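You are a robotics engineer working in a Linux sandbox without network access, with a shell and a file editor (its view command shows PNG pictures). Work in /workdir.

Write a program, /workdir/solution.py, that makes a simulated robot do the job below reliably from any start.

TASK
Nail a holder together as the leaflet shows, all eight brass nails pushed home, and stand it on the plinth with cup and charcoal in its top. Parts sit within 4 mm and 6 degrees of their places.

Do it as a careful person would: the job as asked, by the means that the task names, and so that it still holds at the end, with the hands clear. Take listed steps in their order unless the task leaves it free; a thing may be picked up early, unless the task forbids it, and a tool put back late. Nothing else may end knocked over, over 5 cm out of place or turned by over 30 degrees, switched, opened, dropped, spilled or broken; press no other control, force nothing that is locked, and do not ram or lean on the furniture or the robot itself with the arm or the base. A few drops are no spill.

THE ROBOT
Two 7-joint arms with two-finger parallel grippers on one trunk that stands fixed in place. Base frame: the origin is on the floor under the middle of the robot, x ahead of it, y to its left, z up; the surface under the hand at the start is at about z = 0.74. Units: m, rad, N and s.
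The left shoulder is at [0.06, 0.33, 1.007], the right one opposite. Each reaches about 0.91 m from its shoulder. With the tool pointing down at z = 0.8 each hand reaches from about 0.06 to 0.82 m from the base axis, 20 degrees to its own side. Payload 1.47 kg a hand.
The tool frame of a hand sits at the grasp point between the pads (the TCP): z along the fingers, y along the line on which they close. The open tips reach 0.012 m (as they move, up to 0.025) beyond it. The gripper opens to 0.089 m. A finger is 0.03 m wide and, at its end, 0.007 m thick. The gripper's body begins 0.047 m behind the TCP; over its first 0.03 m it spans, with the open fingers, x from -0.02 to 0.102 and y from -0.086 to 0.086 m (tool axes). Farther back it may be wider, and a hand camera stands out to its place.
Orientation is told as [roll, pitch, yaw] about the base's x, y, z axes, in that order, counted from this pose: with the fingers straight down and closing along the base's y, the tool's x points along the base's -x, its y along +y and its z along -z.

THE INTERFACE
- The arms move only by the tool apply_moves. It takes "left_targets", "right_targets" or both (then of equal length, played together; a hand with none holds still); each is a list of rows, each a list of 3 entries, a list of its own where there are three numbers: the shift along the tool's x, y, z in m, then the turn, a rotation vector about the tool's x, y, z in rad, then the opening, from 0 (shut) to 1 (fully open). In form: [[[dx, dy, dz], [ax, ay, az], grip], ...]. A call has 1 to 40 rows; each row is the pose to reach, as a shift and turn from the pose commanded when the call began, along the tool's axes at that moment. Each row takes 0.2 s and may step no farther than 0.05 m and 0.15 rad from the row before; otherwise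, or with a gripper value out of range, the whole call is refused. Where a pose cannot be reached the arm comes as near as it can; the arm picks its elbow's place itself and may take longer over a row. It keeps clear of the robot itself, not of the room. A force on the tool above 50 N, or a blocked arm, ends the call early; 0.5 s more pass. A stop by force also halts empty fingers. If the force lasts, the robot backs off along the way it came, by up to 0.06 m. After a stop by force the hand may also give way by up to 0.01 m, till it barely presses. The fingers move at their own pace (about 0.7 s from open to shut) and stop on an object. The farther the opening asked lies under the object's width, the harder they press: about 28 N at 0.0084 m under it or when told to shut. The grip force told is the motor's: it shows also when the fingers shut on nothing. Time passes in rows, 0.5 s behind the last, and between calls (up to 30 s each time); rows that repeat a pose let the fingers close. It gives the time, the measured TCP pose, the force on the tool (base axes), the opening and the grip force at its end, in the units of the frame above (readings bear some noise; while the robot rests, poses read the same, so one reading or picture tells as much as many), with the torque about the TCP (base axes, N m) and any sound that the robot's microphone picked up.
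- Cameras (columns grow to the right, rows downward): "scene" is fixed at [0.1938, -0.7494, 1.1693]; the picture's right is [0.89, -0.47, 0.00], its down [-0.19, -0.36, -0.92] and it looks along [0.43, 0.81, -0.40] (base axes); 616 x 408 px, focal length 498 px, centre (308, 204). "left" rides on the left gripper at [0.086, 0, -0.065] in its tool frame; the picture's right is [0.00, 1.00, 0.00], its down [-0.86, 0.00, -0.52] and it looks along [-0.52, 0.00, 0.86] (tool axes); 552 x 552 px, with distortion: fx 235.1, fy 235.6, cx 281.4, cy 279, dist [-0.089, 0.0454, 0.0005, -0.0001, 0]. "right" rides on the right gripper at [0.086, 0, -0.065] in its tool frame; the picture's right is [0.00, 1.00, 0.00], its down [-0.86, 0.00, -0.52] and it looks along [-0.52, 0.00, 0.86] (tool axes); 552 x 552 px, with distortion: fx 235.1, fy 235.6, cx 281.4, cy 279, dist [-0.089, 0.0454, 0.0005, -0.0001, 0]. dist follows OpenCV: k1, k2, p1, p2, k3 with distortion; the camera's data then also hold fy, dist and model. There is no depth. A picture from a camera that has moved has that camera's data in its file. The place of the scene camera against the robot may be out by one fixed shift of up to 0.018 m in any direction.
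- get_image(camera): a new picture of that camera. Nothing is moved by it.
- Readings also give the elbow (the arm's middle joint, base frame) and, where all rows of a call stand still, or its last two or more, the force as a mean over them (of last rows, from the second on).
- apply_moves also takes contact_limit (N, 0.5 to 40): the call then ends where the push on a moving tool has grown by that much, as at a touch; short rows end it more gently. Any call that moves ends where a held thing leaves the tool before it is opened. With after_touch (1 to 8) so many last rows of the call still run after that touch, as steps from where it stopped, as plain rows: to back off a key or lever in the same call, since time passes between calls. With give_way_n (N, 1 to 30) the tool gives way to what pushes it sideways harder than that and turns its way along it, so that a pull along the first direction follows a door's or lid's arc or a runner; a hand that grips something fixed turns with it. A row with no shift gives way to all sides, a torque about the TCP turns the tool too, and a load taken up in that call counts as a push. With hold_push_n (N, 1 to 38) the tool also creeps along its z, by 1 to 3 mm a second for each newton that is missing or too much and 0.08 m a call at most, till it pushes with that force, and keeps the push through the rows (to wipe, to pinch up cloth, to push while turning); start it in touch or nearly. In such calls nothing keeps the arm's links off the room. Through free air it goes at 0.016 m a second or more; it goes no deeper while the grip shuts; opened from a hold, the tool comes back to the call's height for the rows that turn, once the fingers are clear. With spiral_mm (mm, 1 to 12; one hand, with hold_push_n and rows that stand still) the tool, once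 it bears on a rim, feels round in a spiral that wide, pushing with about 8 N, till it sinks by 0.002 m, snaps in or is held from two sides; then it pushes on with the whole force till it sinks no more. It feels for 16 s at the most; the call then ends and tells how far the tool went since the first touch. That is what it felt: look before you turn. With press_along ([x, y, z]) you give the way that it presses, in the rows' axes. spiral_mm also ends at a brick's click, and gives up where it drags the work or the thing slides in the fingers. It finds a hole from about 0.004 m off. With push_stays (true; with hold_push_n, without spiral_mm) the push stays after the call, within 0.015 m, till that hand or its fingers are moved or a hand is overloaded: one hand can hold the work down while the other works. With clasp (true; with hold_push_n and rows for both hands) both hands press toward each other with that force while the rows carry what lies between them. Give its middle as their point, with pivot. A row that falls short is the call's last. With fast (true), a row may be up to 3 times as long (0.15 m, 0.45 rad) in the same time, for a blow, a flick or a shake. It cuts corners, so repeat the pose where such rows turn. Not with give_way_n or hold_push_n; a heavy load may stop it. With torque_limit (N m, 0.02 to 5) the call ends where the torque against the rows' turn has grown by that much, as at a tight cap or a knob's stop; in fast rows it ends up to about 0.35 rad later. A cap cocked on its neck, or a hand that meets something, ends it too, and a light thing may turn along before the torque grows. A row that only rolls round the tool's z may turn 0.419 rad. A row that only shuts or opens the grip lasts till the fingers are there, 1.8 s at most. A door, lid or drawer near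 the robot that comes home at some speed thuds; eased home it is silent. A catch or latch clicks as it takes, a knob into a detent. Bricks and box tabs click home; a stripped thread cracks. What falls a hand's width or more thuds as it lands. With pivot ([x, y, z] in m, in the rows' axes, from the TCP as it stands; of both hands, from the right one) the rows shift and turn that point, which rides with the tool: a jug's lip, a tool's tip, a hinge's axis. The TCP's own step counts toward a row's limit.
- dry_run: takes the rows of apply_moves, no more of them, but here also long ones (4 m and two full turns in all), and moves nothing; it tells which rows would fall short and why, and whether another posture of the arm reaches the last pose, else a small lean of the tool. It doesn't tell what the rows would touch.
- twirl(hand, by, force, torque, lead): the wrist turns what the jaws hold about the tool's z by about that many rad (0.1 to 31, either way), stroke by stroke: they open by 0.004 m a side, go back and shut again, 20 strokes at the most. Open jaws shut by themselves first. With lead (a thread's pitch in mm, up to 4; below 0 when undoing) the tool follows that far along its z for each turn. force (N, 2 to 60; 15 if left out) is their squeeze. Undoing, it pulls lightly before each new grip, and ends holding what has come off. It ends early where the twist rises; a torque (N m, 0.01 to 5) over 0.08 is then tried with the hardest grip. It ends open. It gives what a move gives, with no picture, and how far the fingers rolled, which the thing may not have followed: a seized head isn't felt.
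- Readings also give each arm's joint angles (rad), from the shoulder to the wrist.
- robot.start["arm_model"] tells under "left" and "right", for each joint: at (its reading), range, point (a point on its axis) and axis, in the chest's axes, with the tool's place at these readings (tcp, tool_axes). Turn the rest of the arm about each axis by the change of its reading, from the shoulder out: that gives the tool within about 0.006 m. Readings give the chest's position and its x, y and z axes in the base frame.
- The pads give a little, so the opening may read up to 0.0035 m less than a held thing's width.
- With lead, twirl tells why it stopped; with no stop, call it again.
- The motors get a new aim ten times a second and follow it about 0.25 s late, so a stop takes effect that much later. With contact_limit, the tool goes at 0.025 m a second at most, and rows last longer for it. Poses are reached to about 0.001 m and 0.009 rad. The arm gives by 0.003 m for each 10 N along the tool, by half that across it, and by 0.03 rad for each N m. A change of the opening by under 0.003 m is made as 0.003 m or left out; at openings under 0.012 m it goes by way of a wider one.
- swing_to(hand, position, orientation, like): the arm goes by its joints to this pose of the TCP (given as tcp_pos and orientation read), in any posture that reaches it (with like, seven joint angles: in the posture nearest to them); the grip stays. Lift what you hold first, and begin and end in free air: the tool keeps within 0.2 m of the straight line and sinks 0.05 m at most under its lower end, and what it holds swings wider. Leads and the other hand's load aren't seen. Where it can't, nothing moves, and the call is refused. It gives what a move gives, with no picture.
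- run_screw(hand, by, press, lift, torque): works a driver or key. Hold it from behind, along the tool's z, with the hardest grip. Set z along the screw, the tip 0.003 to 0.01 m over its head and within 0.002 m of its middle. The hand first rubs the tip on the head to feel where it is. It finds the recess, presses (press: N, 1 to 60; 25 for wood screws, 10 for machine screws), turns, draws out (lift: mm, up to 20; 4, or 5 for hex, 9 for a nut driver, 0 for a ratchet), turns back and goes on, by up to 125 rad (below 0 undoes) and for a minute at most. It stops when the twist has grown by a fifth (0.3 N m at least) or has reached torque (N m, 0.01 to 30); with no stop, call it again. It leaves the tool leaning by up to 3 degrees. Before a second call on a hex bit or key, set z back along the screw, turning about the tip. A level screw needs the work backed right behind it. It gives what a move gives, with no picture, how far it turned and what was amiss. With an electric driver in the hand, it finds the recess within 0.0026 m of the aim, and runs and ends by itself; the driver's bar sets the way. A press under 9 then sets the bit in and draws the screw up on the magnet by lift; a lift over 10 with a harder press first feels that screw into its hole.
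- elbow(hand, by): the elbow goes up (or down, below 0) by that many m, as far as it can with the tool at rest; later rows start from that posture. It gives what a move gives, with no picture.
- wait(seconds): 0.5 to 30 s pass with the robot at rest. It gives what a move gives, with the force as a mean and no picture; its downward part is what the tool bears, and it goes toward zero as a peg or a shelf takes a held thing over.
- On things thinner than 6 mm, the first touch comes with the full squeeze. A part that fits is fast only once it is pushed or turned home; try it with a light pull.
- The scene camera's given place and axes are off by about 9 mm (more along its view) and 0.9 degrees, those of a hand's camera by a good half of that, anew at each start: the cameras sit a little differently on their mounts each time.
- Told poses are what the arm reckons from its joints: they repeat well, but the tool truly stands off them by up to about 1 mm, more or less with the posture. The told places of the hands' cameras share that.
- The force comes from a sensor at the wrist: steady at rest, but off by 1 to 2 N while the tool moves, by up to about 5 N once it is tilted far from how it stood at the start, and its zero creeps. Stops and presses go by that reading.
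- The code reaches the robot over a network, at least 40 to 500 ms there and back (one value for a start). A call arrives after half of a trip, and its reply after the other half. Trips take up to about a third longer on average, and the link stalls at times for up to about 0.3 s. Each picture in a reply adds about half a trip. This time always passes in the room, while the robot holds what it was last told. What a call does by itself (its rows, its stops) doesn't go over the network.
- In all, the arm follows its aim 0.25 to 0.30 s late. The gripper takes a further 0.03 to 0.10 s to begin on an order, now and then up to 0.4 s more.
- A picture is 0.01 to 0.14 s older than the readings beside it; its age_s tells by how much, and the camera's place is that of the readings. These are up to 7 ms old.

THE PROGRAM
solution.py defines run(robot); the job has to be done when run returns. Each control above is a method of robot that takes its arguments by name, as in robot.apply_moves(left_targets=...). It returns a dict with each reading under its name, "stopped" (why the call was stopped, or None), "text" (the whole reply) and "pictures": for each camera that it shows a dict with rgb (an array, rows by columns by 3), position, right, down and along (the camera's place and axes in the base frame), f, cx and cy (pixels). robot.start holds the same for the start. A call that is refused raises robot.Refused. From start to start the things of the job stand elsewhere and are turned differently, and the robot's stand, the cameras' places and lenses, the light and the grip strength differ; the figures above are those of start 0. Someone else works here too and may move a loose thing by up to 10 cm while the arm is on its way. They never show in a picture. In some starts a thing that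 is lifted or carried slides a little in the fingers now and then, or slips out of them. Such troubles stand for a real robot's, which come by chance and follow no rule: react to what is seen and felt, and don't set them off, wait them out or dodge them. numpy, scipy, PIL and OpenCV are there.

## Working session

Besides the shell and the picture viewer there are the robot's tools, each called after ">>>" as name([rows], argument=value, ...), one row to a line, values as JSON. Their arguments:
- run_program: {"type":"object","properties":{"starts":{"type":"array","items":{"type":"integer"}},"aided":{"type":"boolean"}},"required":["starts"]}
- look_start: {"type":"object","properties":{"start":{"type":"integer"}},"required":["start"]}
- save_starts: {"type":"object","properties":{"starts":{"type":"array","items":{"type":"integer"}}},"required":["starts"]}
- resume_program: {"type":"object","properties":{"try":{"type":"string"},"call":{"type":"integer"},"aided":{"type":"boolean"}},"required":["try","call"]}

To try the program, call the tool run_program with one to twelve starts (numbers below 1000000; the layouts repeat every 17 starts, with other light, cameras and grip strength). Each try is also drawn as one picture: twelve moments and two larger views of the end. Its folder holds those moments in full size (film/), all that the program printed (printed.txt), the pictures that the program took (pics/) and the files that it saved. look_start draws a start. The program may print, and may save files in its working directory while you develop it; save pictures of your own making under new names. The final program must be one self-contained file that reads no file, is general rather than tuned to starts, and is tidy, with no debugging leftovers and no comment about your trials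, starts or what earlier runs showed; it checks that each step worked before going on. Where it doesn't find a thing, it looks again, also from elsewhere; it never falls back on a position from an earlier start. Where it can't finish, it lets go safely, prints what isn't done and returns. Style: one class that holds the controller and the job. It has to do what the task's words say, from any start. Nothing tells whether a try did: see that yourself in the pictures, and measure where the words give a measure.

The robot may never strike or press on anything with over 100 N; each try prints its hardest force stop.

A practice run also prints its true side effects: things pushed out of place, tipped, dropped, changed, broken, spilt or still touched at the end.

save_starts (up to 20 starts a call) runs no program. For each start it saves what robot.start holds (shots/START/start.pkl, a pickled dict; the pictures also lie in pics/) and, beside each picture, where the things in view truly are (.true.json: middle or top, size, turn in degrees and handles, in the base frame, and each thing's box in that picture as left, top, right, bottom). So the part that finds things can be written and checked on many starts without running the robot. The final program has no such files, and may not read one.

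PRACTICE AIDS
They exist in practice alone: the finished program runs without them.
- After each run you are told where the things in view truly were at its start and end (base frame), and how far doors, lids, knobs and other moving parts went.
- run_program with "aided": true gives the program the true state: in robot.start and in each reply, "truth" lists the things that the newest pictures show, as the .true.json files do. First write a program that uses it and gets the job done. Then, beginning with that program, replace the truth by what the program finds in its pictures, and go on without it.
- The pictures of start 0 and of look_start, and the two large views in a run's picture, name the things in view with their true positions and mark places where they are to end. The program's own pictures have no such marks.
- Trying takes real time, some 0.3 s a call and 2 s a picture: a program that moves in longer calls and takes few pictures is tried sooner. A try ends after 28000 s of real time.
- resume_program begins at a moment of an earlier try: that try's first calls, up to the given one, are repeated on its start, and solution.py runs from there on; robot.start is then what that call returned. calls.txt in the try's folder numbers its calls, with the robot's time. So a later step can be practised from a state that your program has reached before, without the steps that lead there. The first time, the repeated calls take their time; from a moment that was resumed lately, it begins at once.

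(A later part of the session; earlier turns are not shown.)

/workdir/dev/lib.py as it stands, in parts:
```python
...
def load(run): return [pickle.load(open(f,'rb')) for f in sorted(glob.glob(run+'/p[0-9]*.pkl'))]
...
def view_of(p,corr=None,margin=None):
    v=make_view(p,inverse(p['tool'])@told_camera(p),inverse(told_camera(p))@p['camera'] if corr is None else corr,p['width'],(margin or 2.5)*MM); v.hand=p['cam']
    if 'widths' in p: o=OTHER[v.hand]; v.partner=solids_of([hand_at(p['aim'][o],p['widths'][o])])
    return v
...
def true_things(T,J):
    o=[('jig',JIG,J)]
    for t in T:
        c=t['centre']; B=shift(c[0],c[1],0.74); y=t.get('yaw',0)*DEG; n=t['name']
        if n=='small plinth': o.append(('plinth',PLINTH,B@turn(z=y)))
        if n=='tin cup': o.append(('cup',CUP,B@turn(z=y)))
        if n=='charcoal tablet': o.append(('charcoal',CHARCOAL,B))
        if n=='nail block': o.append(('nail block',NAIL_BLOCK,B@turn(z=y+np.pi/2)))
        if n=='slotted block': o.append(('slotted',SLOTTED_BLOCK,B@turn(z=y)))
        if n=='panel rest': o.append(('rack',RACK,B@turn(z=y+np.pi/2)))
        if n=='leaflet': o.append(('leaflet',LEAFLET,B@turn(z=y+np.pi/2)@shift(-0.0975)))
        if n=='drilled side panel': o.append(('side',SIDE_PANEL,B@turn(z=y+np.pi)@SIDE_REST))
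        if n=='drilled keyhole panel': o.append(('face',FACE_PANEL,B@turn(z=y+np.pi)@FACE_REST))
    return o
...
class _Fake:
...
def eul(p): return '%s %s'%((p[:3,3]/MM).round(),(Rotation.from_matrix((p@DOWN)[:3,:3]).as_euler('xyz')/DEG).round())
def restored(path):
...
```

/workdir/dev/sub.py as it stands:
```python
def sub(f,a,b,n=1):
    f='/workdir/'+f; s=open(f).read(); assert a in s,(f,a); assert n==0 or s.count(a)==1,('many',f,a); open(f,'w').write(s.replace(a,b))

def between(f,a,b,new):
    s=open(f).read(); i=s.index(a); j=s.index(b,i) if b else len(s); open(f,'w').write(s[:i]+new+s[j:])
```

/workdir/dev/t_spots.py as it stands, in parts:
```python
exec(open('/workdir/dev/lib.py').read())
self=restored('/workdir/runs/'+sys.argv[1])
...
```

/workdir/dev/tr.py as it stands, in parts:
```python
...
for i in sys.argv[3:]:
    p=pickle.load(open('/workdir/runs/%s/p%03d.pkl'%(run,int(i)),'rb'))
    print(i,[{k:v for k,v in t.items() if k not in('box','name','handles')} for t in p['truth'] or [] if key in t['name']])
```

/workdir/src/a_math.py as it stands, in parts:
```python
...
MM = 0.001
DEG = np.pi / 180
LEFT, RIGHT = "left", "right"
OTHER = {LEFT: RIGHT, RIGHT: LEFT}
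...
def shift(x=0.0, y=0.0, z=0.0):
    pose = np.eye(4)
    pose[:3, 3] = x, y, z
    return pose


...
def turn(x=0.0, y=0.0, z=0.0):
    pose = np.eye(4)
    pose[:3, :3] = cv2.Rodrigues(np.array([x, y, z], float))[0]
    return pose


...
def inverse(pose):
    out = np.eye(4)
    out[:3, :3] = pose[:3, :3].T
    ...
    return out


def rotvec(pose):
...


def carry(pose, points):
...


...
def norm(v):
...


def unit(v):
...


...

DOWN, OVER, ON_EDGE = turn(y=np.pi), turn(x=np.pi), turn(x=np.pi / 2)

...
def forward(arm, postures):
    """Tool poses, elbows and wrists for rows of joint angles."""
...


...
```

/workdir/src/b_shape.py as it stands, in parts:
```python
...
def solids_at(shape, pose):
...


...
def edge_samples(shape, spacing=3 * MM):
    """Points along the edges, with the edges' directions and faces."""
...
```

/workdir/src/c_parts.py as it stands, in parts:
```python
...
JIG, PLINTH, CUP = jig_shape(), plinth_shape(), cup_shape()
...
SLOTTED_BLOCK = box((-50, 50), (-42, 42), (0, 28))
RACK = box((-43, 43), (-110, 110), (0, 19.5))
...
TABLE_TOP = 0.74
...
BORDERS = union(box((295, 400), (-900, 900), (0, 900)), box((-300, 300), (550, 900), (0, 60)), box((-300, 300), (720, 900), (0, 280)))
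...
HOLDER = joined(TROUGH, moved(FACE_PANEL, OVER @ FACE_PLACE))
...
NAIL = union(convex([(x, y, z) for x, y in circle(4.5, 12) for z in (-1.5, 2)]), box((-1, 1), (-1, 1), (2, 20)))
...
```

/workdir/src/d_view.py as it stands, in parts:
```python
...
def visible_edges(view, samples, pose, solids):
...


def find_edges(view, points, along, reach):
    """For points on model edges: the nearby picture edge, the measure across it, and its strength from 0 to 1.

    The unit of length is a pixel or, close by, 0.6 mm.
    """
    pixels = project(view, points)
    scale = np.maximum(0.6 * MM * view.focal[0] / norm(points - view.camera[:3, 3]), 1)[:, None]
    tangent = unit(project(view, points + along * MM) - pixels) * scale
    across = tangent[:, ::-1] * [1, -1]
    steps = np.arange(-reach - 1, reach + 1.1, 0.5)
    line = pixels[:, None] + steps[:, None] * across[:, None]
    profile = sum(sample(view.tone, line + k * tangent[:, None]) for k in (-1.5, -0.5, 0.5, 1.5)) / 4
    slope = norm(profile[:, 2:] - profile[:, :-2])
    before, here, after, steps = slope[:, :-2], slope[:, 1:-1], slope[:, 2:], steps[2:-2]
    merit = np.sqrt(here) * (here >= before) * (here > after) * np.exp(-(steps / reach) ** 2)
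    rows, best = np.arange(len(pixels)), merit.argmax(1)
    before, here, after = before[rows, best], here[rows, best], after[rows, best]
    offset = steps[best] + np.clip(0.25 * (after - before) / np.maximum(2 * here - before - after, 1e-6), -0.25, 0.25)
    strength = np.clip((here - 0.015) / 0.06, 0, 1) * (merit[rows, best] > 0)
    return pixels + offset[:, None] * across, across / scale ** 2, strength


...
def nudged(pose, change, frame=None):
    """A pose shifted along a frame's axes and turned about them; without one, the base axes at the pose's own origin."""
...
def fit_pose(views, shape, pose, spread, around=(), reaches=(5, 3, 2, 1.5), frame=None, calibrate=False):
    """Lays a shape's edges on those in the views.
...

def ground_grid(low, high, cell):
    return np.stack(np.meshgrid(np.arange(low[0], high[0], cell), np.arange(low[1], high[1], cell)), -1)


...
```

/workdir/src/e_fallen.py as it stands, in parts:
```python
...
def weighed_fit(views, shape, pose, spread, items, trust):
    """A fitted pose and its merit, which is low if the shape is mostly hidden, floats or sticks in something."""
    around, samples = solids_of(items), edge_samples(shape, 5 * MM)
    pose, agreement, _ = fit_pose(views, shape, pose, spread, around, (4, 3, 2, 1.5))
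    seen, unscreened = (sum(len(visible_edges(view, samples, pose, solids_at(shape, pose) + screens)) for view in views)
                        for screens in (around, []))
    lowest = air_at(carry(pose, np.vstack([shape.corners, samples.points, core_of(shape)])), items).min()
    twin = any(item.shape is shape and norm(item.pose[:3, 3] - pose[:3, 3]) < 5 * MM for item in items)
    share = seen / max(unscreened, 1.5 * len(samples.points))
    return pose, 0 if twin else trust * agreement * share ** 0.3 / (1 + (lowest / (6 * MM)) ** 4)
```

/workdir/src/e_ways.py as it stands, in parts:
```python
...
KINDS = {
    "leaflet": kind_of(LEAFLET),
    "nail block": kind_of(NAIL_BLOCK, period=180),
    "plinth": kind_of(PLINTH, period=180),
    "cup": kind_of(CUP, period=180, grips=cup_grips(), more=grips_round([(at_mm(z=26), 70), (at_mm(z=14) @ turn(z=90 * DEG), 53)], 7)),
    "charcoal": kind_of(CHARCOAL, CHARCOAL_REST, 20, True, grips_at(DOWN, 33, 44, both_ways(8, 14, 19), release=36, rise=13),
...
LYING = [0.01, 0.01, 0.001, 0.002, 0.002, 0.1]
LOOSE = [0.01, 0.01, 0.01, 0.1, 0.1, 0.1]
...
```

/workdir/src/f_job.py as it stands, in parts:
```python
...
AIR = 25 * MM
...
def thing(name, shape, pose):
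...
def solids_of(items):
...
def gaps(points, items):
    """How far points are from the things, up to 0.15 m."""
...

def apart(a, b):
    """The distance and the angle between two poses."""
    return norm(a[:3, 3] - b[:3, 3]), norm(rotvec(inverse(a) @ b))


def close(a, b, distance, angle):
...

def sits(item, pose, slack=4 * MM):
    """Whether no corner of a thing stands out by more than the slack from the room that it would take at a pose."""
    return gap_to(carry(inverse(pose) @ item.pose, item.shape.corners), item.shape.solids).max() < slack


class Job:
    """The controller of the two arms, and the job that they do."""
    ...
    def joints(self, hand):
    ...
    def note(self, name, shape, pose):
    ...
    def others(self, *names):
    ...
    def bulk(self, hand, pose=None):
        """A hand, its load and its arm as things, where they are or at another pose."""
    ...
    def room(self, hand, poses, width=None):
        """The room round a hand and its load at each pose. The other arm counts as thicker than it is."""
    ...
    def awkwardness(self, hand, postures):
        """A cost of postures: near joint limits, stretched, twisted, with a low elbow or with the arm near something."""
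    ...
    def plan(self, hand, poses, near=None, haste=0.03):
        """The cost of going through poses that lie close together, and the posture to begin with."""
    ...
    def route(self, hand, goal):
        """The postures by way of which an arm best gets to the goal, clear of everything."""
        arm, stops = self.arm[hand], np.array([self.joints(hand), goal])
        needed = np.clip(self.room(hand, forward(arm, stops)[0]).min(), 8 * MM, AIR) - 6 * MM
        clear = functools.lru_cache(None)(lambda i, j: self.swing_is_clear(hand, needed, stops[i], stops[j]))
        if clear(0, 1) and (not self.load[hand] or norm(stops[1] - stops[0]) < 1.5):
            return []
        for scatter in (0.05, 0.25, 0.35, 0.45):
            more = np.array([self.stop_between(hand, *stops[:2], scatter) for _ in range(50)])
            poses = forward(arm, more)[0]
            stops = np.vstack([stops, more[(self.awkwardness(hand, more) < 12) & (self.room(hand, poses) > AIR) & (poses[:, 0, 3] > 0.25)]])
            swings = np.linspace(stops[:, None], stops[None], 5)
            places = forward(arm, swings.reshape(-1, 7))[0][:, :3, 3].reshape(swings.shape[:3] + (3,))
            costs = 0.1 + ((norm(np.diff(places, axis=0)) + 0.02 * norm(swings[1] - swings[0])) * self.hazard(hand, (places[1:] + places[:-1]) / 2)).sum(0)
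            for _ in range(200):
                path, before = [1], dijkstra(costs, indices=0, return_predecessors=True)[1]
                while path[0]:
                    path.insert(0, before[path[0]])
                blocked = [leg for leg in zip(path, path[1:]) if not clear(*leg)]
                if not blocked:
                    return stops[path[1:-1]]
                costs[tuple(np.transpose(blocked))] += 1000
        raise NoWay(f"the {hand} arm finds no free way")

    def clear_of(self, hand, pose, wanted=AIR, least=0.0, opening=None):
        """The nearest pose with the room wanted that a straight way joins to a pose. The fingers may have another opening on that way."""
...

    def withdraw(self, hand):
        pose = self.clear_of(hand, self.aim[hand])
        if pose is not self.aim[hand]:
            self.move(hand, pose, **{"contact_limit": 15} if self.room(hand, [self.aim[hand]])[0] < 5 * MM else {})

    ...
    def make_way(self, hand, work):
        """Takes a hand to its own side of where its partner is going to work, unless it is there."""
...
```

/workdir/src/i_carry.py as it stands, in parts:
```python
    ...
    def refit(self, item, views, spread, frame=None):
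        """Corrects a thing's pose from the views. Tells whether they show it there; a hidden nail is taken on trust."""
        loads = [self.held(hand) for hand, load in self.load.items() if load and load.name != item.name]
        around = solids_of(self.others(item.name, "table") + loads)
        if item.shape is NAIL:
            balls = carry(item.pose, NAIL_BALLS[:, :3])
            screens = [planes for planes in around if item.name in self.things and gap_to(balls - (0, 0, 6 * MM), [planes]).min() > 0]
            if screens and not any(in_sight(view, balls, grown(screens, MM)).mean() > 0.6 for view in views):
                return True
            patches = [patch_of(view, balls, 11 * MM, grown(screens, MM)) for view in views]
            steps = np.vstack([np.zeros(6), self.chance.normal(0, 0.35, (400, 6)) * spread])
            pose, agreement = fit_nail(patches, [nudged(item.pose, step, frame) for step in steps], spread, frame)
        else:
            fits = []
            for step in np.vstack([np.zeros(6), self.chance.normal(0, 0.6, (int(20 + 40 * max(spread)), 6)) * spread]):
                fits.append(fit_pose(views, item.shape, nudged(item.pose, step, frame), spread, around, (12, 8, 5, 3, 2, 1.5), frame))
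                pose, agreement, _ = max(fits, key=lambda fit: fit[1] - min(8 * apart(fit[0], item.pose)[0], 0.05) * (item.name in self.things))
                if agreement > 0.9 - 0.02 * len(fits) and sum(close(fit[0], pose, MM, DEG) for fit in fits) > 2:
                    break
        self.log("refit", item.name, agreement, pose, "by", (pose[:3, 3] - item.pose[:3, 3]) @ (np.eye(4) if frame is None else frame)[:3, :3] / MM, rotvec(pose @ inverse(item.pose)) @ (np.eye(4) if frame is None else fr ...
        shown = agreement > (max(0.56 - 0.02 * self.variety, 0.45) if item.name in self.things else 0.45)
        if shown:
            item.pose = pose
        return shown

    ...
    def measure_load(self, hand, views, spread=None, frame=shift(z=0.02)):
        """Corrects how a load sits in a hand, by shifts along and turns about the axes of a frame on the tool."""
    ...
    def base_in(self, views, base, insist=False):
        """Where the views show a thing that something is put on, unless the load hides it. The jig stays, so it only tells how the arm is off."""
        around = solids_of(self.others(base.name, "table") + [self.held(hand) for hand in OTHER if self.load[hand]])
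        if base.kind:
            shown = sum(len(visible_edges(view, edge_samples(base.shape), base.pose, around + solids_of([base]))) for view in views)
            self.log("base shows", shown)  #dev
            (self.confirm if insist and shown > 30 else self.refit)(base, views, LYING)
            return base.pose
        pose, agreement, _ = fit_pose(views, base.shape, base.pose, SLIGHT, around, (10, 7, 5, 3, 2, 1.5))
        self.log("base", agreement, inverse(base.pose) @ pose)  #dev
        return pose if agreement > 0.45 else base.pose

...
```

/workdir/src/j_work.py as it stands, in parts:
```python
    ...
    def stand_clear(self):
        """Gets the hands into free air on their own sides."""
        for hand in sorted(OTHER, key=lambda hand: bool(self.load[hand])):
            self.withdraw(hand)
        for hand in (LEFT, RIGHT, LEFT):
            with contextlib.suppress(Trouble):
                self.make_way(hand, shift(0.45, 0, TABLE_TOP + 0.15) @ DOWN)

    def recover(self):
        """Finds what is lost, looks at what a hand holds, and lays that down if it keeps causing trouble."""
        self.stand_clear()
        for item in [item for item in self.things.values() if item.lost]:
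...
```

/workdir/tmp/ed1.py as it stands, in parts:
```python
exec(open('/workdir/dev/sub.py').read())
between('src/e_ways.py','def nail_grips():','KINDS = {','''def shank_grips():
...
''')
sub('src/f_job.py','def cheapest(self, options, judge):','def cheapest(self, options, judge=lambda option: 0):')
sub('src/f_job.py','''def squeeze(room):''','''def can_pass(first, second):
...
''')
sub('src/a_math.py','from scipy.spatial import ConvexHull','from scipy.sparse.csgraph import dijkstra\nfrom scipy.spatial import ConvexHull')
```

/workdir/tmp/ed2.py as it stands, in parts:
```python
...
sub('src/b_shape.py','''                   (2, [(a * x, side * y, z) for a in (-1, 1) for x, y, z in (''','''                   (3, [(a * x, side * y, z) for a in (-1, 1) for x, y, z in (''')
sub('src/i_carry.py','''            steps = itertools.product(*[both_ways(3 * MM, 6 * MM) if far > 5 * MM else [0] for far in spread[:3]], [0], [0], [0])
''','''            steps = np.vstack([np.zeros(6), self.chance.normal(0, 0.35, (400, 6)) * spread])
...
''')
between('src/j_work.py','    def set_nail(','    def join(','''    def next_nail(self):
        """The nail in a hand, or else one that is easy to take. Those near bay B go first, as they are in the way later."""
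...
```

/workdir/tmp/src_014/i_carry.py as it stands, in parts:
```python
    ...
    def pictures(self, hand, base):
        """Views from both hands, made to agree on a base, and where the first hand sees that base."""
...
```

```bash
cd /workdir; cat > dev/t_slide0.py <<'EOF'
exec(open('/workdir/dev/lib.py').read())
def true_holder(p):
    S=[np.array(t['centre']) for t in p['truth'] if t['name']=='drilled side panel']; K=[np.array(t['centre']) for t in p['truth'] if t['name']=='drilled keyhole panel']
    return S,K
for run,i,j in (('034_start128',76,76),('034_start128',83,76),('034_start128',86,76),('034_start74',78,78),('034_start74',85,78),('034_start74',88,78)):
    p=pickle.load(open('runs/%s/p%03d.pkl'%(run,i),'rb')); p0=pickle.load(open('runs/%s/p%03d.pkl'%(run,j),'rb')); v=view_of(p)
    tool=p['aim'][RIGHT]; nom=tool@p0['load'][RIGHT][1]; S,K=true_holder(p)
    if len(S)<2 or len(K)<2: print('few'); continue
    y=unit(S[0]-S[1]); y*=np.sign(y@nom[:3,1]); z=unit(K[0]-K[1]); z*=np.sign(z@nom[:3,2]); T=np.eye(4); T[:3,:3]=Rotation.from_matrix(np.c_[np.cross(y,z),y,z]).as_matrix(); T[:3,3]=np.mean(S+K,0)
    t=time.time(); rng=np.random.default_rng(0)
    fits=[fit_pose([v],HOLDER,nudged(T,rng.normal(0,1,6)*[.001,.001,.001,.01,.01,.01]),LOOSE,[],(5,3,2,1.5)) for _ in range(10)]; F,a,_=max(fits,key=lambda f:f[1])
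    fr=tool@shift(z=0.02); D=inverse(fr)@F@inverse(nom)@fr
    sm=edge_samples(HOLDER,2*MM)
    print(run,i,'agr',round(a,3),'n',len(visible_edges(v,sm,F,solids_at(HOLDER,F))),'nom n',len(visible_edges(v,sm,nom,solids_at(HOLDER,nom))),'slide',(D[:3,3]/MM).round(1),(rotvec(D)/DEG).round(1),'off truth',np.round(apart(F,T),4),'t',round((time.time()-t)/10,3))
EOF
python3 dev/t_slide0.py
```

```text
034_start128 76 agr 0.643 n 458 nom n 359 slide [-4.7  0.1 -1.8] [-0.1 -6.9  0.2] off truth [0.0014 0.0094] t 0.012
034_start128 83 agr 0.826 n 628 nom n 555 slide [-6.6 -0.7 -0.7] [ 0.2 -7.9  0.1] off truth [0.0026 0.0087] t 0.013
034_start128 86 agr 0.767 n 468 nom n 717 slide [-5.4 -0.2 -3.5] [ 0.3 -8.6 -0.4] off truth [0.0006 0.0197] t 0.011
034_start74 78 agr 0.665 n 469 nom n 319 slide [-7.3 -0.1 -2.7] [  0.2 -10.2  -0. ] off truth [0.0011 0.0102] t 0.012
034_start74 85 agr 0.751 n 732 nom n 580 slide [-5.3 -0.5 -2.5] [  0.2 -10.7   0.6] off truth [0.0005 0.014 ] t 0.014
034_start74 88 agr 0.734 n 633 nom n 558 slide [ 5.5  0.  -6.2] [ -0.1 -12.9  -0.1] off truth [0.0011 0.0181] t 0.013
```

```bash
cd /workdir; cat > dev/t_slide.py <<'EOF'
exec(open('/workdir/dev/lib.py').read())
import collections
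if len(sys.argv)>2: exec(open(sys.argv[2]).read())
SH={'jig':JIG,'borders':BORDERS,'rack':RACK,'slotted block':SLOTTED_BLOCK}
def job_at(p):
    self=Job(_Fake(0))
    for n,q in p['things'].items():
        if n!='table': self.note(n,SH.get(n) or KINDS[n.rstrip(' 0123456789')].shape,q)
    for h,l in p['load'].items():
        if l: self.load[h]=thing(l[0],KINDS[l[0].rstrip(' 0123456789')].shape,l[1])
    self.measured=lambda h:p['aim'][h]; self.width=lambda h:p['widths'][h]
    return self
TRUE={('034_start128',76):(-4.7,-1.8,-6.9),('034_start74',78):(-7.3,-2.7,-10.2)}
res=collections.defaultdict(list); rng=np.random.default_rng(1)
for run in sorted(glob.glob('runs/034_*'))[int(sys.argv[1])::2]:
    for f in sorted(glob.glob(run+'/p[0-9]*.pkl')):
        p=pickle.load(open(f,'rb')); h=p['cam']; l=p['load'][h]; i=int(f[-7:-4])
        if not l or 'nail' in l[0] or not p['name'].startswith(('place','hand_over')): continue
        if run[5:] in ('034_start128','034_start74') and l[0]=='holder' and (run[5:],i) not in TRUE: continue
        self=job_at(p); v=view_of(p); load=self.load[h]; fr=shift(z=0.02); t=time.time()
        try: self.measure_load(h,[v])
        except Trouble: print('not seen',f,l[0]); continue
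        ref=load.pose; key=l[0].rstrip(' 12')+(' pinch' if p['width']<0.02 else ' span'); t0=time.time()-t
        if (run[5:],i) in TRUE:
            x,z,a=TRUE[run[5:],i]; ref2=nudged(l[1],(x*MM,0,z*MM,0,a*DEG,0),fr); print('REAL',run,np.round(apart(ref,ref2),4)); ref=ref2
        for k in range(3):
            d=np.array([rng.uniform(-10,10)*MM*(load.size>0.07),0,rng.uniform(-10,10)*MM,0,rng.uniform(-12,12)*DEG,0]); load.pose=nudged(ref,d,fr); t=time.time()
            try: self.measure_load(h,[v]); err=norm(carry(load.pose,load.shape.corners)-carry(ref,load.shape.corners)).max()/MM
            except Trouble: err=-1
            res[key].append((err,time.time()-t,t0,norm(carry(l[1],load.shape.corners)-carry(ref,load.shape.corners)).max()/MM))
for k,r in sorted(res.items()):
    r=np.array(r); e=r[:,0]; print('%-20s n %3d ok %3d near %3d wrong %3d unseen %3d  t %.1f t0 %.1f  shift from believed: med %.1f max %.1f'%(k,len(e),((e>=0)&(e<2)).sum(),((e>=2)&(e<4)).sum(),(e>=4).sum(),(e<0).sum(),r[:,1].mean(),r[:,2].mean(),np.median(r[:,3]),r[:,3].max()))
EOF
time dev/T dev/t_slide.py 0 -- 1
```

```text
REAL runs/034_start74 [0.0167 0.3333]
charcoal span        n  18 ok  14 near   3 wrong   1 unseen   0  t 0.4 t0 0.3  shift from believed: med 1.3 max 1.8
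cup span             n  18 ok  18 near   0 wrong   0 unseen   0  t 0.3 t0 0.2  shift from believed: med 1.5 max 2.3
holder pinch         n   6 ok   4 near   1 wrong   1 unseen   0  t 0.8 t0 0.3  shift from believed: med 2.0 max 2.3
holder span          n  30 ok  14 near   1 wrong  11 unseen   4  t 0.8 t0 0.7  shift from believed: med 3.8 max 20.6
keyhole panel span   n  36 ok  30 near   1 wrong   2 unseen   3  t 0.5 t0 0.1  shift from believed: med 1.0 max 3.7
side panel pinch     n  36 ok  29 near   0 wrong   7 unseen   0  t 0.4 t0 0.1  shift from believed: med 1.7 max 2.0
trough pinch         n  18 ok  13 near   1 wrong   3 unseen   1  t 0.6 t0 0.3  shift from believed: med 2.9 max 5.1
trough span          n  18 ok  13 near   0 wrong   3 unseen   2  t 0.7 t0 0.6  shift from believed: med 1.6 max 3.1
REAL runs/034_start128 [0.0003 0.0051]
charcoal span        n  12 ok   8 near   4 wrong   0 unseen   0  t 0.3 t0 0.3  shift from believed: med 1.3 max 2.4
cup span             n  12 ok  12 near   0 wrong   0 unseen   0  t 0.2 t0 0.2  shift from believed: med 0.9 max 1.1
holder span          n  33 ok  17 near   3 wrong   9 unseen   4  t 0.8 t0 0.5  shift from believed: med 1.6 max 14.5
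keyhole panel span   n  36 ok  34 near   0 wrong   2 unseen   0  t 0.5 t0 0.1  shift from believed: med 0.9 max 1.4
side panel pinch     n  39 ok  26 near   4 wrong   9 unseen   0  t 0.4 t0 0.2  shift from believed: med 1.9 max 4.1
trough pinch         n  18 ok  14 near   0 wrong   3 unseen   1  t 0.6 t0 0.3  shift from believed: med 2.9 max 4.8
trough span          n  18 ok  13 near   0 wrong   2 unseen   3  t 0.6 t0 0.5  shift from believed: med 1.1 max 2.7
real	1m56.932s
user	3m38.054s
sys	0m1.478s
```

```bash
cd /workdir; cp -r src tmp/src_034; cat > tmp/e.py <<'EOF'
exec(open('/workdir/dev/sub.py').read())
sub('src/d_view.py', '''def find_edges(''', '''def edges_shown(views, shape, pose, around):
    """How many metres of a shape's edges the views show."""
    samples = edge_samples(shape, 5 * MM)
    return 5 * MM * sum(len(visible_edges(view, samples, pose, solids_at(shape, pose) + around)) for view in views)


def find_edges(''')
sub('src/d_view.py', '''def ground_grid(''', '''def best_fit(views, shape, pose, spread, around, frame, chance, held):
    """Of fits that begin at poses scattered round a given one, the best and its agreement.

    A thing that stands is likely to be where it was. One that is held may have slid, but hardly out of the pictures.
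    """
    fits, expected = [], max(edges_shown(views, shape, pose, around), MM)
    for step in np.vstack([np.zeros(6), chance.normal(0, 0.7 if held else 0.6, (200 if held else 25, 6)) * spread]):
        fit, agreement, _ = fit_pose(views, shape, nudged(pose, step, frame), spread, around, (12, 8, 5, 3, 2, 1.5), frame)
        doubt = (1 - min(edges_shown(views, shape, fit, around) / expected, 1)) ** 2 / 2 if held else min(8 * apart(fit, pose)[0], 0.05)
        fits.append((agreement - doubt, fit, agreement))
        merit, best, agreement = max(fits, key=lambda fit: fit[0])
        if merit > (0.82 - len(fits) / 1000 if held else 0.9 - len(fits) / 50) and sum(close(fit[1], best, MM, DEG) for fit in fits) > 2:
            break
    return best, agreement


def ground_grid(''')
between('src/i_carry.py', '''            fits = []
            for step in np.vstack([np.zeros(6), self.chance.normal(0, 0.6,''', '''        self.log("refit"''', '''            pose, agreement = best_fit(views, item.shape, item.pose, spread, around, frame, self.chance, item.name not in self.things)
''')
sub('src/i_carry.py', ", item.shape is NAIL or len(fits))  #dev", ")  #dev")
sub('src/i_carry.py', '''            shown = sum(len(visible_edges(view, edge_samples(base.shape), base.pose, around + solids_of([base]))) for view in views)
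            self.log("base shows", shown)  #dev
            (self.confirm if insist and shown > 30 else self.refit)(base, views, LYING)
''', '''            (self.confirm if insist and edges_shown(views, base.shape, base.pose, around) > 0.09 else self.refit)(base, views, LYING)
''')
sub('src/e_fallen.py', '''    seen, unscreened = (sum(len(visible_edges(view, samples, pose, solids_at(shape, pose) + screens)) for view in views)
                        for screens in (around, []))
''', '')
sub('src/e_fallen.py', '''    share = seen / max(unscreened, 1.5 * len(samples.points))
''', '''    share = edges_shown(views, shape, pose, around) / max(edges_shown(views, shape, pose, []), 7.5 * MM * len(samples.points))
''')
EOF
python3 tmp/e.py; time dev/T dev/t_slide.py 0 -- 1
```

```text
REAL runs/034_start74 [0.0011 0.0147]
charcoal span        n  18 ok  12 near   6 wrong   0 unseen   0  t 1.8 t0 1.6  shift from believed: med 1.9 max 3.1
cup span             n  18 ok  18 near   0 wrong   0 unseen   0  t 1.6 t0 1.8  shift from believed: med 1.7 max 2.7
holder pinch         n   6 ok   6 near   0 wrong   0 unseen   0  t 3.3 t0 2.9  shift from believed: med 2.2 max 2.3
holder span          n  30 ok  29 near   0 wrong   1 unseen   0  t 5.3 t0 3.5  shift from believed: med 4.2 max 20.6
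keyhole panel span   n  36 ok  36 near   0 wrong   0 unseen   0  t 1.0 t0 0.1  shift from believed: med 1.0 max 3.7
side panel pinch     n  36 ok  35 near   0 wrong   1 unseen   0  t 1.0 t0 0.2  shift from believed: med 1.7 max 6.7
trough pinch         n  18 ok  17 near   1 wrong   0 unseen   0  t 3.3 t0 3.4  shift from believed: med 2.9 max 5.1
trough span          n  18 ok  17 near   1 wrong   0 unseen   0  t 5.0 t0 3.4  shift from believed: med 1.6 max 2.9
REAL runs/034_start128 [0.0009 0.0052]
charcoal span        n  12 ok  10 near   2 wrong   0 unseen   0  t 1.7 t0 1.7  shift from believed: med 2.0 max 2.8
cup span             n  12 ok  11 near   0 wrong   1 unseen   0  t 1.8 t0 1.6  shift from believed: med 1.1 max 1.7
holder span          n  33 ok  31 near   0 wrong   2 unseen   0  t 4.5 t0 3.5  shift from believed: med 1.7 max 13.7
keyhole panel span   n  36 ok  36 near   0 wrong   0 unseen   0  t 0.8 t0 0.1  shift from believed: med 0.9 max 1.5
side panel pinch     n  39 ok  26 near   1 wrong  12 unseen   0  t 1.0 t0 0.4  shift from believed: med 1.7 max 4.3
trough pinch         n  18 ok  18 near   0 wrong   0 unseen   0  t 2.8 t0 2.9  shift from believed: med 3.2 max 4.2
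trough span          n  18 ok  18 near   0 wrong   0 unseen   0  t 3.7 t0 2.9  shift from believed: med 1.1 max 2.7
real	9m29.712s
user	17m12.445s
sys	0m0.640s
```

```bash
cd /workdir; cat > tmp/e.py <<'EOF'
exec(open('/workdir/dev/sub.py').read())
between('src/d_view.py', 'def best_fit(', 'def ground_grid(', '''def best_fit(views, shape, pose, spread, around, frame, steps):
    """Of fits that begin a step away from a pose, the best and its agreement. Those far off or out of sight are doubted."""
    fits, expected = [], max(edges_shown(views, shape, pose, around), MM)
    for step in np.vstack([np.zeros(6), steps * spread]):
        fit, agreement, _ = fit_pose(views, shape, nudged(pose, step, frame), spread, around, (12, 8, 5, 3, 2, 1.5), frame)
        doubt = min(8 * apart(fit, pose)[0], 0.05) + max(1 - edges_shown(views, shape, fit, around) / expected, 0) ** 2 / 2
        fits.append((agreement - doubt, fit, agreement))
        merit, best, agreement = max(fits, key=lambda fit: fit[0])
        if merit > 0.9 - 0.5 * len(fits) / len(steps) and sum(close(fit[1], best, MM, DEG) for fit in fits) > 2:
            break
    return best, agreement


''')
sub('src/i_carry.py', '''            pose, agreement = best_fit(views, item.shape, item.pose, spread, around, frame, self.chance, item.name not in self.things)
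''', '''            steps = self.chance.normal(0, 0.6, (25, 6)) if item.name in self.things else self.chance.normal(0, 0.7, (300, 6))
            pose, agreement = best_fit(views, item.shape, item.pose, spread, around, frame, steps)
''')
s=open('src/f_job.py').read(); i=s.index('def apart('); j=s.index('def sits('); block=s[i:j]; open('src/f_job.py','w').write(s[:i]+s[j:])
sub('src/a_math.py', 'DOWN, OVER, ON_EDGE =', block+'DOWN, OVER, ON_EDGE =')
sub('dev/t_slide.py', "            res[key].append(", "            if err>=4: print(f[5:],key,'err %.1f'%err,(d*[1000,1000,1000,57,57,57])[[0,2,4]].round(1))\n            res[key].append(")
EOF
python3 tmp/e.py; (time dev/T dev/t_slide.py 0 -- 1) > tmp/o.txt 2>&1 &
sleep 575; cat /workdir/tmp/o.txt
```

```text
(no output)
```

```bash
cd /workdir; sleep 60; cat tmp/o.txt; cat > tmp/t.py <<'EOF'
exec(open('/workdir/dev/lib.py').read())
self=restored('runs/034_start123/state0803.pkl')
for h in OTHER: print(h,eul(self.aim[h]),self.joints(h),'room',self.room(h,[self.aim[h]]),'awk',self.awkwardness(h,self.joints(h)[None]))
h=RIGHT
poses,el,wr=forward(self.arm[h],self.joints(h)); print(el,wr)
fore=np.linspace(wr,el,4)
for it in self.others()+self.bulk(LEFT): print(it.name,gaps(fore,[it]).ravel().round(3))
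EOF
python3 tmp/t.py; dev/L 034_start123 752 790 200 | grep -v "refused\|STATE" | cut -c1-170
```

```text
left [420. 300. 960.] [  0.  -0. -90.] [ 0.176 -0.356 -0.084  2.417 -0.033  1.08   1.679] room [0.081] awk [0.02928518]
right [235.  47. 824.] [179.  90.  -9.] [ 1.871  0.684 -0.119  2.176 -1.22   1.604  2.848] room [0.0256392] awk [1.41125313]
[[-0.00068005 -0.11275492  1.20110556]] [[-0.01343647  0.05901846  0.89501604]]
table [0.15 0.15 0.15 0.15]
jig [0.15 0.15 0.15 0.15]
borders [0.15 0.15 0.15 0.15]
leaflet [0.15 0.15 0.15 0.15]
plinth [0.15 0.15 0.15 0.15]
nail block [0.15 0.15 0.15 0.15]
cup [0.15 0.15 0.15 0.15]
charcoal [0.15 0.15 0.15 0.15]
rack [0.15 0.15 0.15 0.15]
slotted block [0.15 0.15 0.15 0.15]
holder [0.15 0.15 0.15 0.15]
hand [0.15 0.15 0.15 0.15]
arm [0.15 0.15 0.15 0.15]
arm [0.15 0.15 0.15 0.15]
#752 1554s move r <[419.8 -300.1 959.8] [-0.1 0.1 -44.9]> e [-0.2 -0.1 -0.2] F [0 -0.4 0] w 88.7 0
#753 1556s swing l <[420.2 301.6 959.9] [0.1 -0 -134.8]> e [0.2 1.6 -0.1] F [-0.4 0.2 0.8] w 88.7 0 q [0.1 -0.4 -0.1 2.4 -0 1.1 0.9]
#754 1561s swing r <[457.9 -54.4 878.8] [0.1 -0.1 -179.7]> e [-0.1 0.2 -0.5] F [0.2 -0.2 -0.3] w 88.7 0.1 q [0.6 0.2 0 2.1 -0 0.9 0.6]
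#755 1562s move r <[457.7 -54.9 864.5] [0.1 -0 -179.6]> e [-0.3 -0.3 0.2] F [0.2 -0.3 -0.2] w 88.7 0
#756 1562s pic 94 r take<fetch
#756 1562s refit holder 0.7522 <[483.7 -54.7 801.3] [0 0.1 0]> by [-0.2505 -0.1747 -0.1115] [0.0066 0.05 -0.1569] 8
#757 1564s move r <[457.6 -54.9 864.5] [0.1 -0 179.9]> e [-0.2 -0.2 0.3] F [0 -0.4 0] w 88.7 0.1
#758 1568s move r <[457.7 -55 823.9] [0.1 -0 179.9]> e [-0.1 -0.3 -0.3] F [0 -0.5 -0.1] w 88.7 0
#759 1569s move r <[457.8 -54.8 824.5] [0.1 -0 179.9]> e [0 -0.1 0.3] F [-0.2 -0.3 1.3] w 80.3 28.1
#760 1574s move r <[457.6 -55.2 924.3] [0.1 -0.1 179.9]> e [-0.2 -0.5 0.1] F [0.3 -0.5 -1.9] w 80.3 27.8
#761 1576s move r <[458.1 -54.8 939] [0.1 -0.2 179.9]> e [0.3 -0.1 -0.2] F [0.2 -0.3 -2.2] w 80.3 27.8
#762 1579s swing r <[351 9 1000.7] [26.2 44.8 172.7]> e [-0 -0 0.6] F [0.3 -0.4 -1.8] w 80.3 27.9 q [1.7 0.1 -0.5 2 -0.7 1.5 1.8]
#763 1581s swing r <[304.5 34.4 886.5] [33.9 66.5 -171.2]> e [-0.3 0.1 0.2] F [0.3 -0.3 -1.6] w 80.3 27.6 q [2.1 0.5 -0.7 2.1 -0.9 1.3 2.2]
#764 1584s swing r <[297.8 34.4 870.4] [36.4 71.9 -165.1]> e [0.5 0.1 0.3] F [0.1 -0.1 -1.5] w 80.3 27.5 q [2.2 0.6 -0.7 2.2 -0.9 1.3 2.3]
#765 1585s move r <[291.7 34.9 861.5] [36.3 77.9 -161.1]> e [0.2 0.1 0.3] F [0.2 -0.3 -1.8] w 80.3 27.6
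#765 1585s swing r <[291.7 34.9 861.5] [36.3 77.9 -161.1]> e [0.2 0.1 0.3] F [0.2 -0.3 -1.8] w 80.3 27.6 q [2.2 0.6 -0.7 2.2 -1 1.2 2.4]
#765 1585s unlike [-0.11 -0.07 0.12 -0.01 -0.07 0.07 0.05]
#765 1585s swing r <[291.7 34.9 861.5] [36.3 77.9 -161.1]> e [0.2 0.1 0.3] F [0.2 -0.3 -1.8] w 80.3 27.6 q [2.2 0.6 -0.7 2.2 -1 1.2 2.4]
#765 1585s unlike [-0.11 -0.07 0.12 -0.01 -0.07 0.07 0.05]
#766 1588s move r <[286.3 34.5 855.7] [40.8 83.2 -152.2]> e [-0.6 0 0.4] F [0.5 -0.3 -1.8] w 80.3 28.2
#766 1588s swing r <[286.3 34.5 855.7] [40.8 83.2 -152.2]> e [-0.6 0 0.4] F [0.5 -0.3 -1.8] w 80.3 28.2 q [2.2 0.6 -0.6 2.3 -1.1 1.3 2.6]
#766 1588s unlike [-0.21 -0.12 0.22 -0.01 -0.13 0.14 0.08]
#767 1590s move r <[282.3 40.3 865.4] [164.2 90 -23.7]> e [0.2 -0.1 -0.1] F [-0.4 -0.2 -1.6] w 80.3 28.1
#767 1590s swing r <[282.3 40.3 865.4] [164.2 90 -23.7]> e [0.2 -0.1 -0.1] F [-0.4 -0.2 -1.6] w 80.3 28.1 q [2.1 0.6 -0.5 2.3 -1.2 1.4 2.7]
#767 1590s unlike [-0.44 -0.27 0.46 -0.03 -0.27 0.33 0.15]
#767 1590s swing r <[282.3 40.3 865.4] [164.2 90 -23.7]> e [0.2 -0.1 -0.1] F [-0.4 -0.2 -1.6] w 80.3 28.1 q [2.1 0.6 -0.5 2.3 -1.2 1.4 2.7]
#767 1590s unlike [-0.44 -0.27 0.46 -0.03 -0.27 0.33 0.15]
#767 1590s swing r <[282.3 40.3 865.4] [164.2 90 -23.7]> e [0.2 -0.1 -0.1] F [-0.4 -0.2 -1.6] w 80.3 28.1 q [2.1 0.6 -0.5 2.3 -1.2 1.4 2.7]
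#767 1590s unlike [-0.44 -0.27 0.46 -0.03 -0.27 0.33 0.15]
#767 1590s swing r <[282.3 40.3 865.4] [164.2 90 -23.7]> e [0.2 -0.1 -0.1] F [-0.4 -0.2 -1.6] w 80.3 28.1 q [2.1 0.6 -0.5 2.3 -1.2 1.4 2.7]
#767 1590s unlike [-0.44 -0.27 0.46 -0.03 -0.27 0.33 0.15]
#768 1591s move r <[281.8 40.6 850.5] [5.3 90 177.2]> e [-0.3 0.2 -0] F [0.3 -0.5 -1.8] w 80.3 27.8
#769 1591s pic 95 r place<persist
#769 1591s refit holder 0.7415 <[305.4 37.4 876.2] [-74.7 -89.9 66.5]> by [-0.2796 -0.1142 0.6048] [-0.024 -0.0233 -0.1262] 27
#769 1591s base shows 24
#769 1591s refit plinth 0.6506 <[307.2 36.7 739.9] [0.1 0 172.5]> by [2.2138 -0.3861 -0.1356] [-0.0964 -0.0846 0.5154] 13
#769 1591s TROUBLE FORCED plinth 
#770 1596s swing r <[318.4 -90.7 943.8] [41.9 49.3 176.3]> e [-0.2 -0.1 -0.1] F [0.3 -0.4 -1.8] w 80.3 27.2 q [1.5 0.1 -0.2 2.2 -0.8 1.6 2]
#771 1598s swing r <[420.1 -300.8 959.9] [0 -0 135]> e [0.1 -0.8 -0.1] F [0.3 -0.5 -1.9] w 80.3 27.4 q [0.4 -0.4 -0.3 2.4 -0.1 1.1 1]
#772 1602s swing l <[385.9 59.7 933.1] [6.5 -10.3 -70.6]> e [0.7 0.4 -0.1] F [-0.4 0.3 0.6] w 88.7 0.1 q [0.5 -0.3 0.2 2.5 0.1 0.7 2.6]
#773 1602s pic 96 l look<looks_at
#774 1604s swing l <[338.3 98.2 934.2] [0 -0.1 -120.7]> e [1 -0.1 -0.3] F [-1.2 -0.1 0.6] w 88.7 0.1 q [0.6 -0.3 0.1 2.5 0 1 1.7]
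#775 1604s pic 97 l look<looks_at
#776 1607s swing l <[242.2 91.1 934.7] [-0.1 -0.1 -174.8]> e [0.1 0.6 0.2] F [-0.3 0.3 0.7] w 88.7 0.1 q [0.9 -0.6 0.1 2.6 0 1.1 1]
#777 1607s pic 98 l look<looks_at
#778 1610s swing l <[228.5 16.2 934.6] [0.2 -0 130.3]> e [0.3 -0.5 0.1] F [-0.6 -0.1 0.5] w 88.7 0.1 q [1.1 -0.3 0 2.5 0 1 0.2]
#779 1610s pic 99 l look<looks_at
#780 1613s swing l <[300.8 2.1 928.2] [-6.8 10 91.1]> e [1 0.6 0] F [-0.4 0.4 1.2] w 88.7 0 q [0.9 -0.3 -0 2.5 0 0.7 -0.6]
#781 1613s pic 100 l look<looks_at
#781 1613s found plinth 0.8042 <[305 37.1 740.1] [0.1 -0 172]> [0.8 0.8 0.34 0.8 0.38 0.39 0.25 0 0.77 0.77 0.77 0.77 0.77 0.77 0.77 0.77 0.77 0.77 0.11 0.29 0.2 0.26 0.2
#782 1613s pic 101 r inspect<recover
#783 1630s swing l <[354.4 -167.8 1105.6] [46.8 -10.9 -139.7]> e [0.7 -0.1 -0.2] F [-0.9 1.3 0.7] w 88.7 0 q [1 -0.2 0.1 2.2 0.1 0.3 1.8]
#784 1631s move l <[353.3 -167.8 1090.3] [47.1 -10.8 -139.8]> e [-0.4 -0.1 -0.5] F [-0.7 1.6 1] w 88.7 0.1
#785 1631s pic 102 l look<inspect
#785 1631s refit holder 0.694 <[437.9 -318.5 936.7] [-0.2 0.3 -44.8]> by [-0.1998 0.2058 -0.5707] [-0.1912 -0.3657 -0.0467] 21
#785 1631s fetch holder right 0.0 g276 right 1.5 g276
#786 1637s move l <[353.3 -167.9 1105.3] [47.1 -10.8 -139.8]> e [-0.4 -0.2 -0.5] F [-0.9 1.8 0.8] w 88.7 0.1
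#787 1640s swing l <[420.8 299.4 959.8] [0 -0 -90.3]> e [0.8 -0.6 -0.2] F [-0.5 0 1.3] w 88.7 0.1 q [0.2 -0.4 -0.1 2.4 -0 1.1 1.7]
#788 1644s swing r <[329.2 -88.6 913] [36.2 45 170]> e [0 0.2 0.1] F [0.6 -0.7 -1.6] w 80.3 27.6 q [1.9 0.1 -0.7 2.3 -0.7 1.4 1.9]
#789 1646s swing r <[298.8 -21.8 905.1] [29.8 71.3 -174.1]> e [-0.3 0.2 -0.3] F [0.4 -0.2 -1.9] w 80.3 28.1 q [2.4 0.3 -0.9 2.4 -1 1.3 2.3]
#790 1648s swing r <[290.2 9.1 881.5] [29.4 80.9 -167.2]> e [-0.2 0 -0.1] F [0.4 -0.3 -1.7] w 80.3 28.1 q [2.5 0.6 -0.9 2.3 -1 1.2 2.5]
```

```bash
cd /workdir; cat tmp/o.txt; cat > tmp/e.py <<'EOF'
exec(open('/workdir/dev/sub.py').read())
sub('src/f_job.py', '''        needed = np.clip(self.room(hand, forward(arm, stops)[0]).min(), 8 * MM, AIR) - 6 * MM
''', '''        ends = forward(arm, stops)[0]
        needed, hindmost = np.clip(self.room(hand, ends).min(), 8 * MM, AIR) - 6 * MM, min(ends[:, 0, 3].min() - 0.02, 0.25)
''')
sub('src/f_job.py', "(poses[:, 0, 3] > 0.25)", "(poses[:, 0, 3] > hindmost)")
sub('src/f_job.py', '''    def withdraw(self, hand):
        pose = self.clear_of(hand, self.aim[hand])
''', '''    def withdraw(self, hand, wanted=AIR):
        pose = self.clear_of(hand, self.aim[hand], wanted)
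''')
sub('src/j_work.py', '''            with contextlib.suppress(Trouble):
                self.make_way(hand, shift(0.45, 0, TABLE_TOP + 0.15) @ DOWN)
''', '''            try:
                self.make_way(hand, shift(0.45, 0, TABLE_TOP + 0.15) @ DOWN)
            except Trouble:
                self.withdraw(hand, 3 * AIR)
''')
EOF
python3 tmp/e.py; cat > tmp/t.py <<'EOF'
exec(open('/workdir/dev/lib.py').read())
self=restored('runs/034_start123/state0803.pkl'); h=RIGHT; self.variety=0
goal=self.plan(h,[shift(0.42,-0.3,0.96)@turn(z=135*DEG)@DOWN])[1]
for k in range(3):
    t=time.time()
    try: print([eul(p) for p in forward(self.arm[h],self.route(h,goal))[0]],time.time()-t)
    except NoWay as e: print(e)
p=self.clear_of(h,self.aim[h],3*AIR); print(eul(p),self.room(h,[p]))
EOF
python3 tmp/t.py
```

```text
['[216.   8. 831.] [ 91.  87. -98.]', '[232. -19. 968.] [  9.  61. 175.]', '[ 384. -257.  976.] [ 16.   4. 140.]'] 3.823415756225586
['[225.  27. 873.] [-44.  87. 129.]', '[ 220.   16. 1046.] [ 79.  52. -76.]'] 2.8636138439178467
['[216.   7. 933.] [-40.  84. 138.]', '[ 282.  -38. 1022.] [  38.   44. -144.]'] 5.540210485458374
[178.  54. 881.] [179.  90.  -9.] [0.0788558]
```

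```bash
cd /workdir; sleep 120; cat tmp/o.txt; grep " pic " runs/034_start128/log.txt | sed -n 95,175p | awk '{printf "%s:%s%s ", $1,$5,$6}'; cat dev/t_fallen.py | head -30
```

```text
034_start120/p017.pkl side panel pinch err 4.8 [-3.2  0.9 -7.3]
034_start126/p083.pkl holder span err 6.0 [ -2.3  -9.6 -10. ]
REAL runs/034_start74 [0.0011 0.0147]
charcoal span        n  18 ok  14 near   4 wrong   0 unseen   0  t 2.7 t0 2.1  shift from believed: med 1.9 max 3.1
cup span             n  18 ok  18 near   0 wrong   0 unseen   0  t 2.5 t0 2.3  shift from believed: med 1.8 max 2.7
holder pinch         n   6 ok   6 near   0 wrong   0 unseen   0  t 4.8 t0 3.4  shift from believed: med 2.2 max 2.3
holder span          n  30 ok  28 near   1 wrong   1 unseen   0  t 6.4 t0 4.1  shift from believed: med 4.4 max 20.6
keyhole panel span   n  36 ok  36 near   0 wrong   0 unseen   0  t 1.4 t0 0.4  shift from believed: med 1.0 max 3.7
side panel pinch     n  36 ok  31 near   4 wrong   1 unseen   0  t 1.1 t0 0.4  shift from believed: med 1.7 max 2.3
trough pinch         n  18 ok  17 near   1 wrong   0 unseen   0  t 4.6 t0 4.1  shift from believed: med 2.9 max 5.1
trough span          n  18 ok  17 near   1 wrong   0 unseen   0  t 6.2 t0 3.5  shift from believed: med 1.6 max 2.9
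REAL runs/034_start128 [0.0009 0.0052]
034_start134/p014.pkl side panel pinch err 18.3 [-8.7 -9.  -6.9]
034_start134/p014.pkl side panel pinch err 16.9 [ -7.2   9.7 -11.9]
034_start134/p017.pkl side panel pinch err 4.4 [-2.7 -8.8  3.3]
034_start134/p017.pkl side panel pinch err 30.7 [ -9.1  -8.6 -10. ]
034_start134/p017.pkl side panel pinch err 4.2 [-4.6  1.5  7.3]
charcoal span        n  12 ok  10 near   2 wrong   0 unseen   0  t 2.5 t0 3.8  shift from believed: med 2.4 max 2.8
cup span             n  12 ok  12 near   0 wrong   0 unseen   0  t 2.6 t0 2.2  shift from believed: med 1.0 max 1.7
holder span          n  33 ok  32 near   1 wrong   0 unseen   0  t 5.8 t0 3.9  shift from believed: med 1.8 max 13.7
keyhole panel span   n  36 ok  36 near   0 wrong   0 unseen   0  t 1.0 t0 0.3  shift from believed: med 0.9 max 1.5
side panel pinch     n  39 ok  31 near   3 wrong   5 unseen   0  t 1.5 t0 0.5  shift from believed: med 1.7 max 3.1
trough pinch         n  18 ok  18 near   0 wrong   0 unseen   0  t 3.9 t0 3.4  shift from believed: med 3.2 max 4.2
trough span          n  18 ok  18 near   0 wrong   0 unseen   0  t 4.5 t0 3.3  shift from believed: med 1.1 max 2.7

real	12m12.106s
user	22m19.696s
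sys	0m0.484s
#650:94r #652:95r #654:96r #656:97r #658:98r #660:99r #662:100r #664:101r #666:102r #668:103r #670:104r #672:105r #674:106r #677:107l #679:108l #681:109l #683:110l #685:111l #687:112l #689:113l #691:114l #693:115l #696:116r #698:117r #700:118r #702:119r #704:120r #706:121r #708:122r #710:123r #712:124r #714:125r #716:126r #718:127r #720:128r #723:129l #725:130l #727:131l #729:132l #731:133l #733:134l #735:135l #737:136l #739:137l #741:138r #743:139r #745:140r #747:141r #749:142r #751:143r #753:144r #755:145r #757:146r #759:147r #761:148r #763:149r #765:150r #768:151l #770:152l #772:153l #774:154l #776:155l #778:156l #780:157l #782:158l #784:159l #786:160r #788:161r #790:162r #792:163r #794:164r #796:165r #798:166r #800:167r #802:168r #804:169r #807:170r #810:171r #812:172r #815:173l #817:174l exec(open('/workdir/dev/lib.py').read())
ims=[]
for s in map(int,sys.argv[2:]):
    self=restored(sorted(glob.glob('runs/017_start%d/state*.pkl'%s))[0])
    P=load('runs/017_start%d'%s)[1:13]; A=[view_of(p,self.correction[p['cam']]) for p in P]
    for drop in ('cup','charcoal','side panel 1'):
        it=self.things[drop]; O=self.others(drop); c=it.pose[:2,3]; V=sorted(A,key=lambda v:norm(v.camera[:2,3]-c))[:5]
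        t=time.time(); K=search_fallen(V,it.shape,O,c-0.2,c+0.2,self.chance)
        F=[fit_pose(V,it.shape,k,LOOSE,solids_of(O),(4,3,2,1.5))[:2] for k in K]
        ok=[cdist(carry(p,it.shape.corners),carry(it.pose,it.shape.corners)).min(1).max()<0.006 for p,a in F]
        print(s,drop,round(time.time()-t),''.join('+-'[not o] for o in ok),max([round(f[1],2) for f,o in zip(F,ok) if o],default=0),max([round(f[1],2) for f,o in zip(F,ok) if not o],default=0),'true',round(fit_pose(V,it.shape,it.pose,LOOSE,solids_of(O),(4,3,2,1.5))[1],2),eul(inverse(it.pose)@F[0][0]@DOWN),flush=True)
        ims.append(overlay(V[0],[(it.shape,F[0][0])],250))
sheet(ims,6,sys.argv[1])
```

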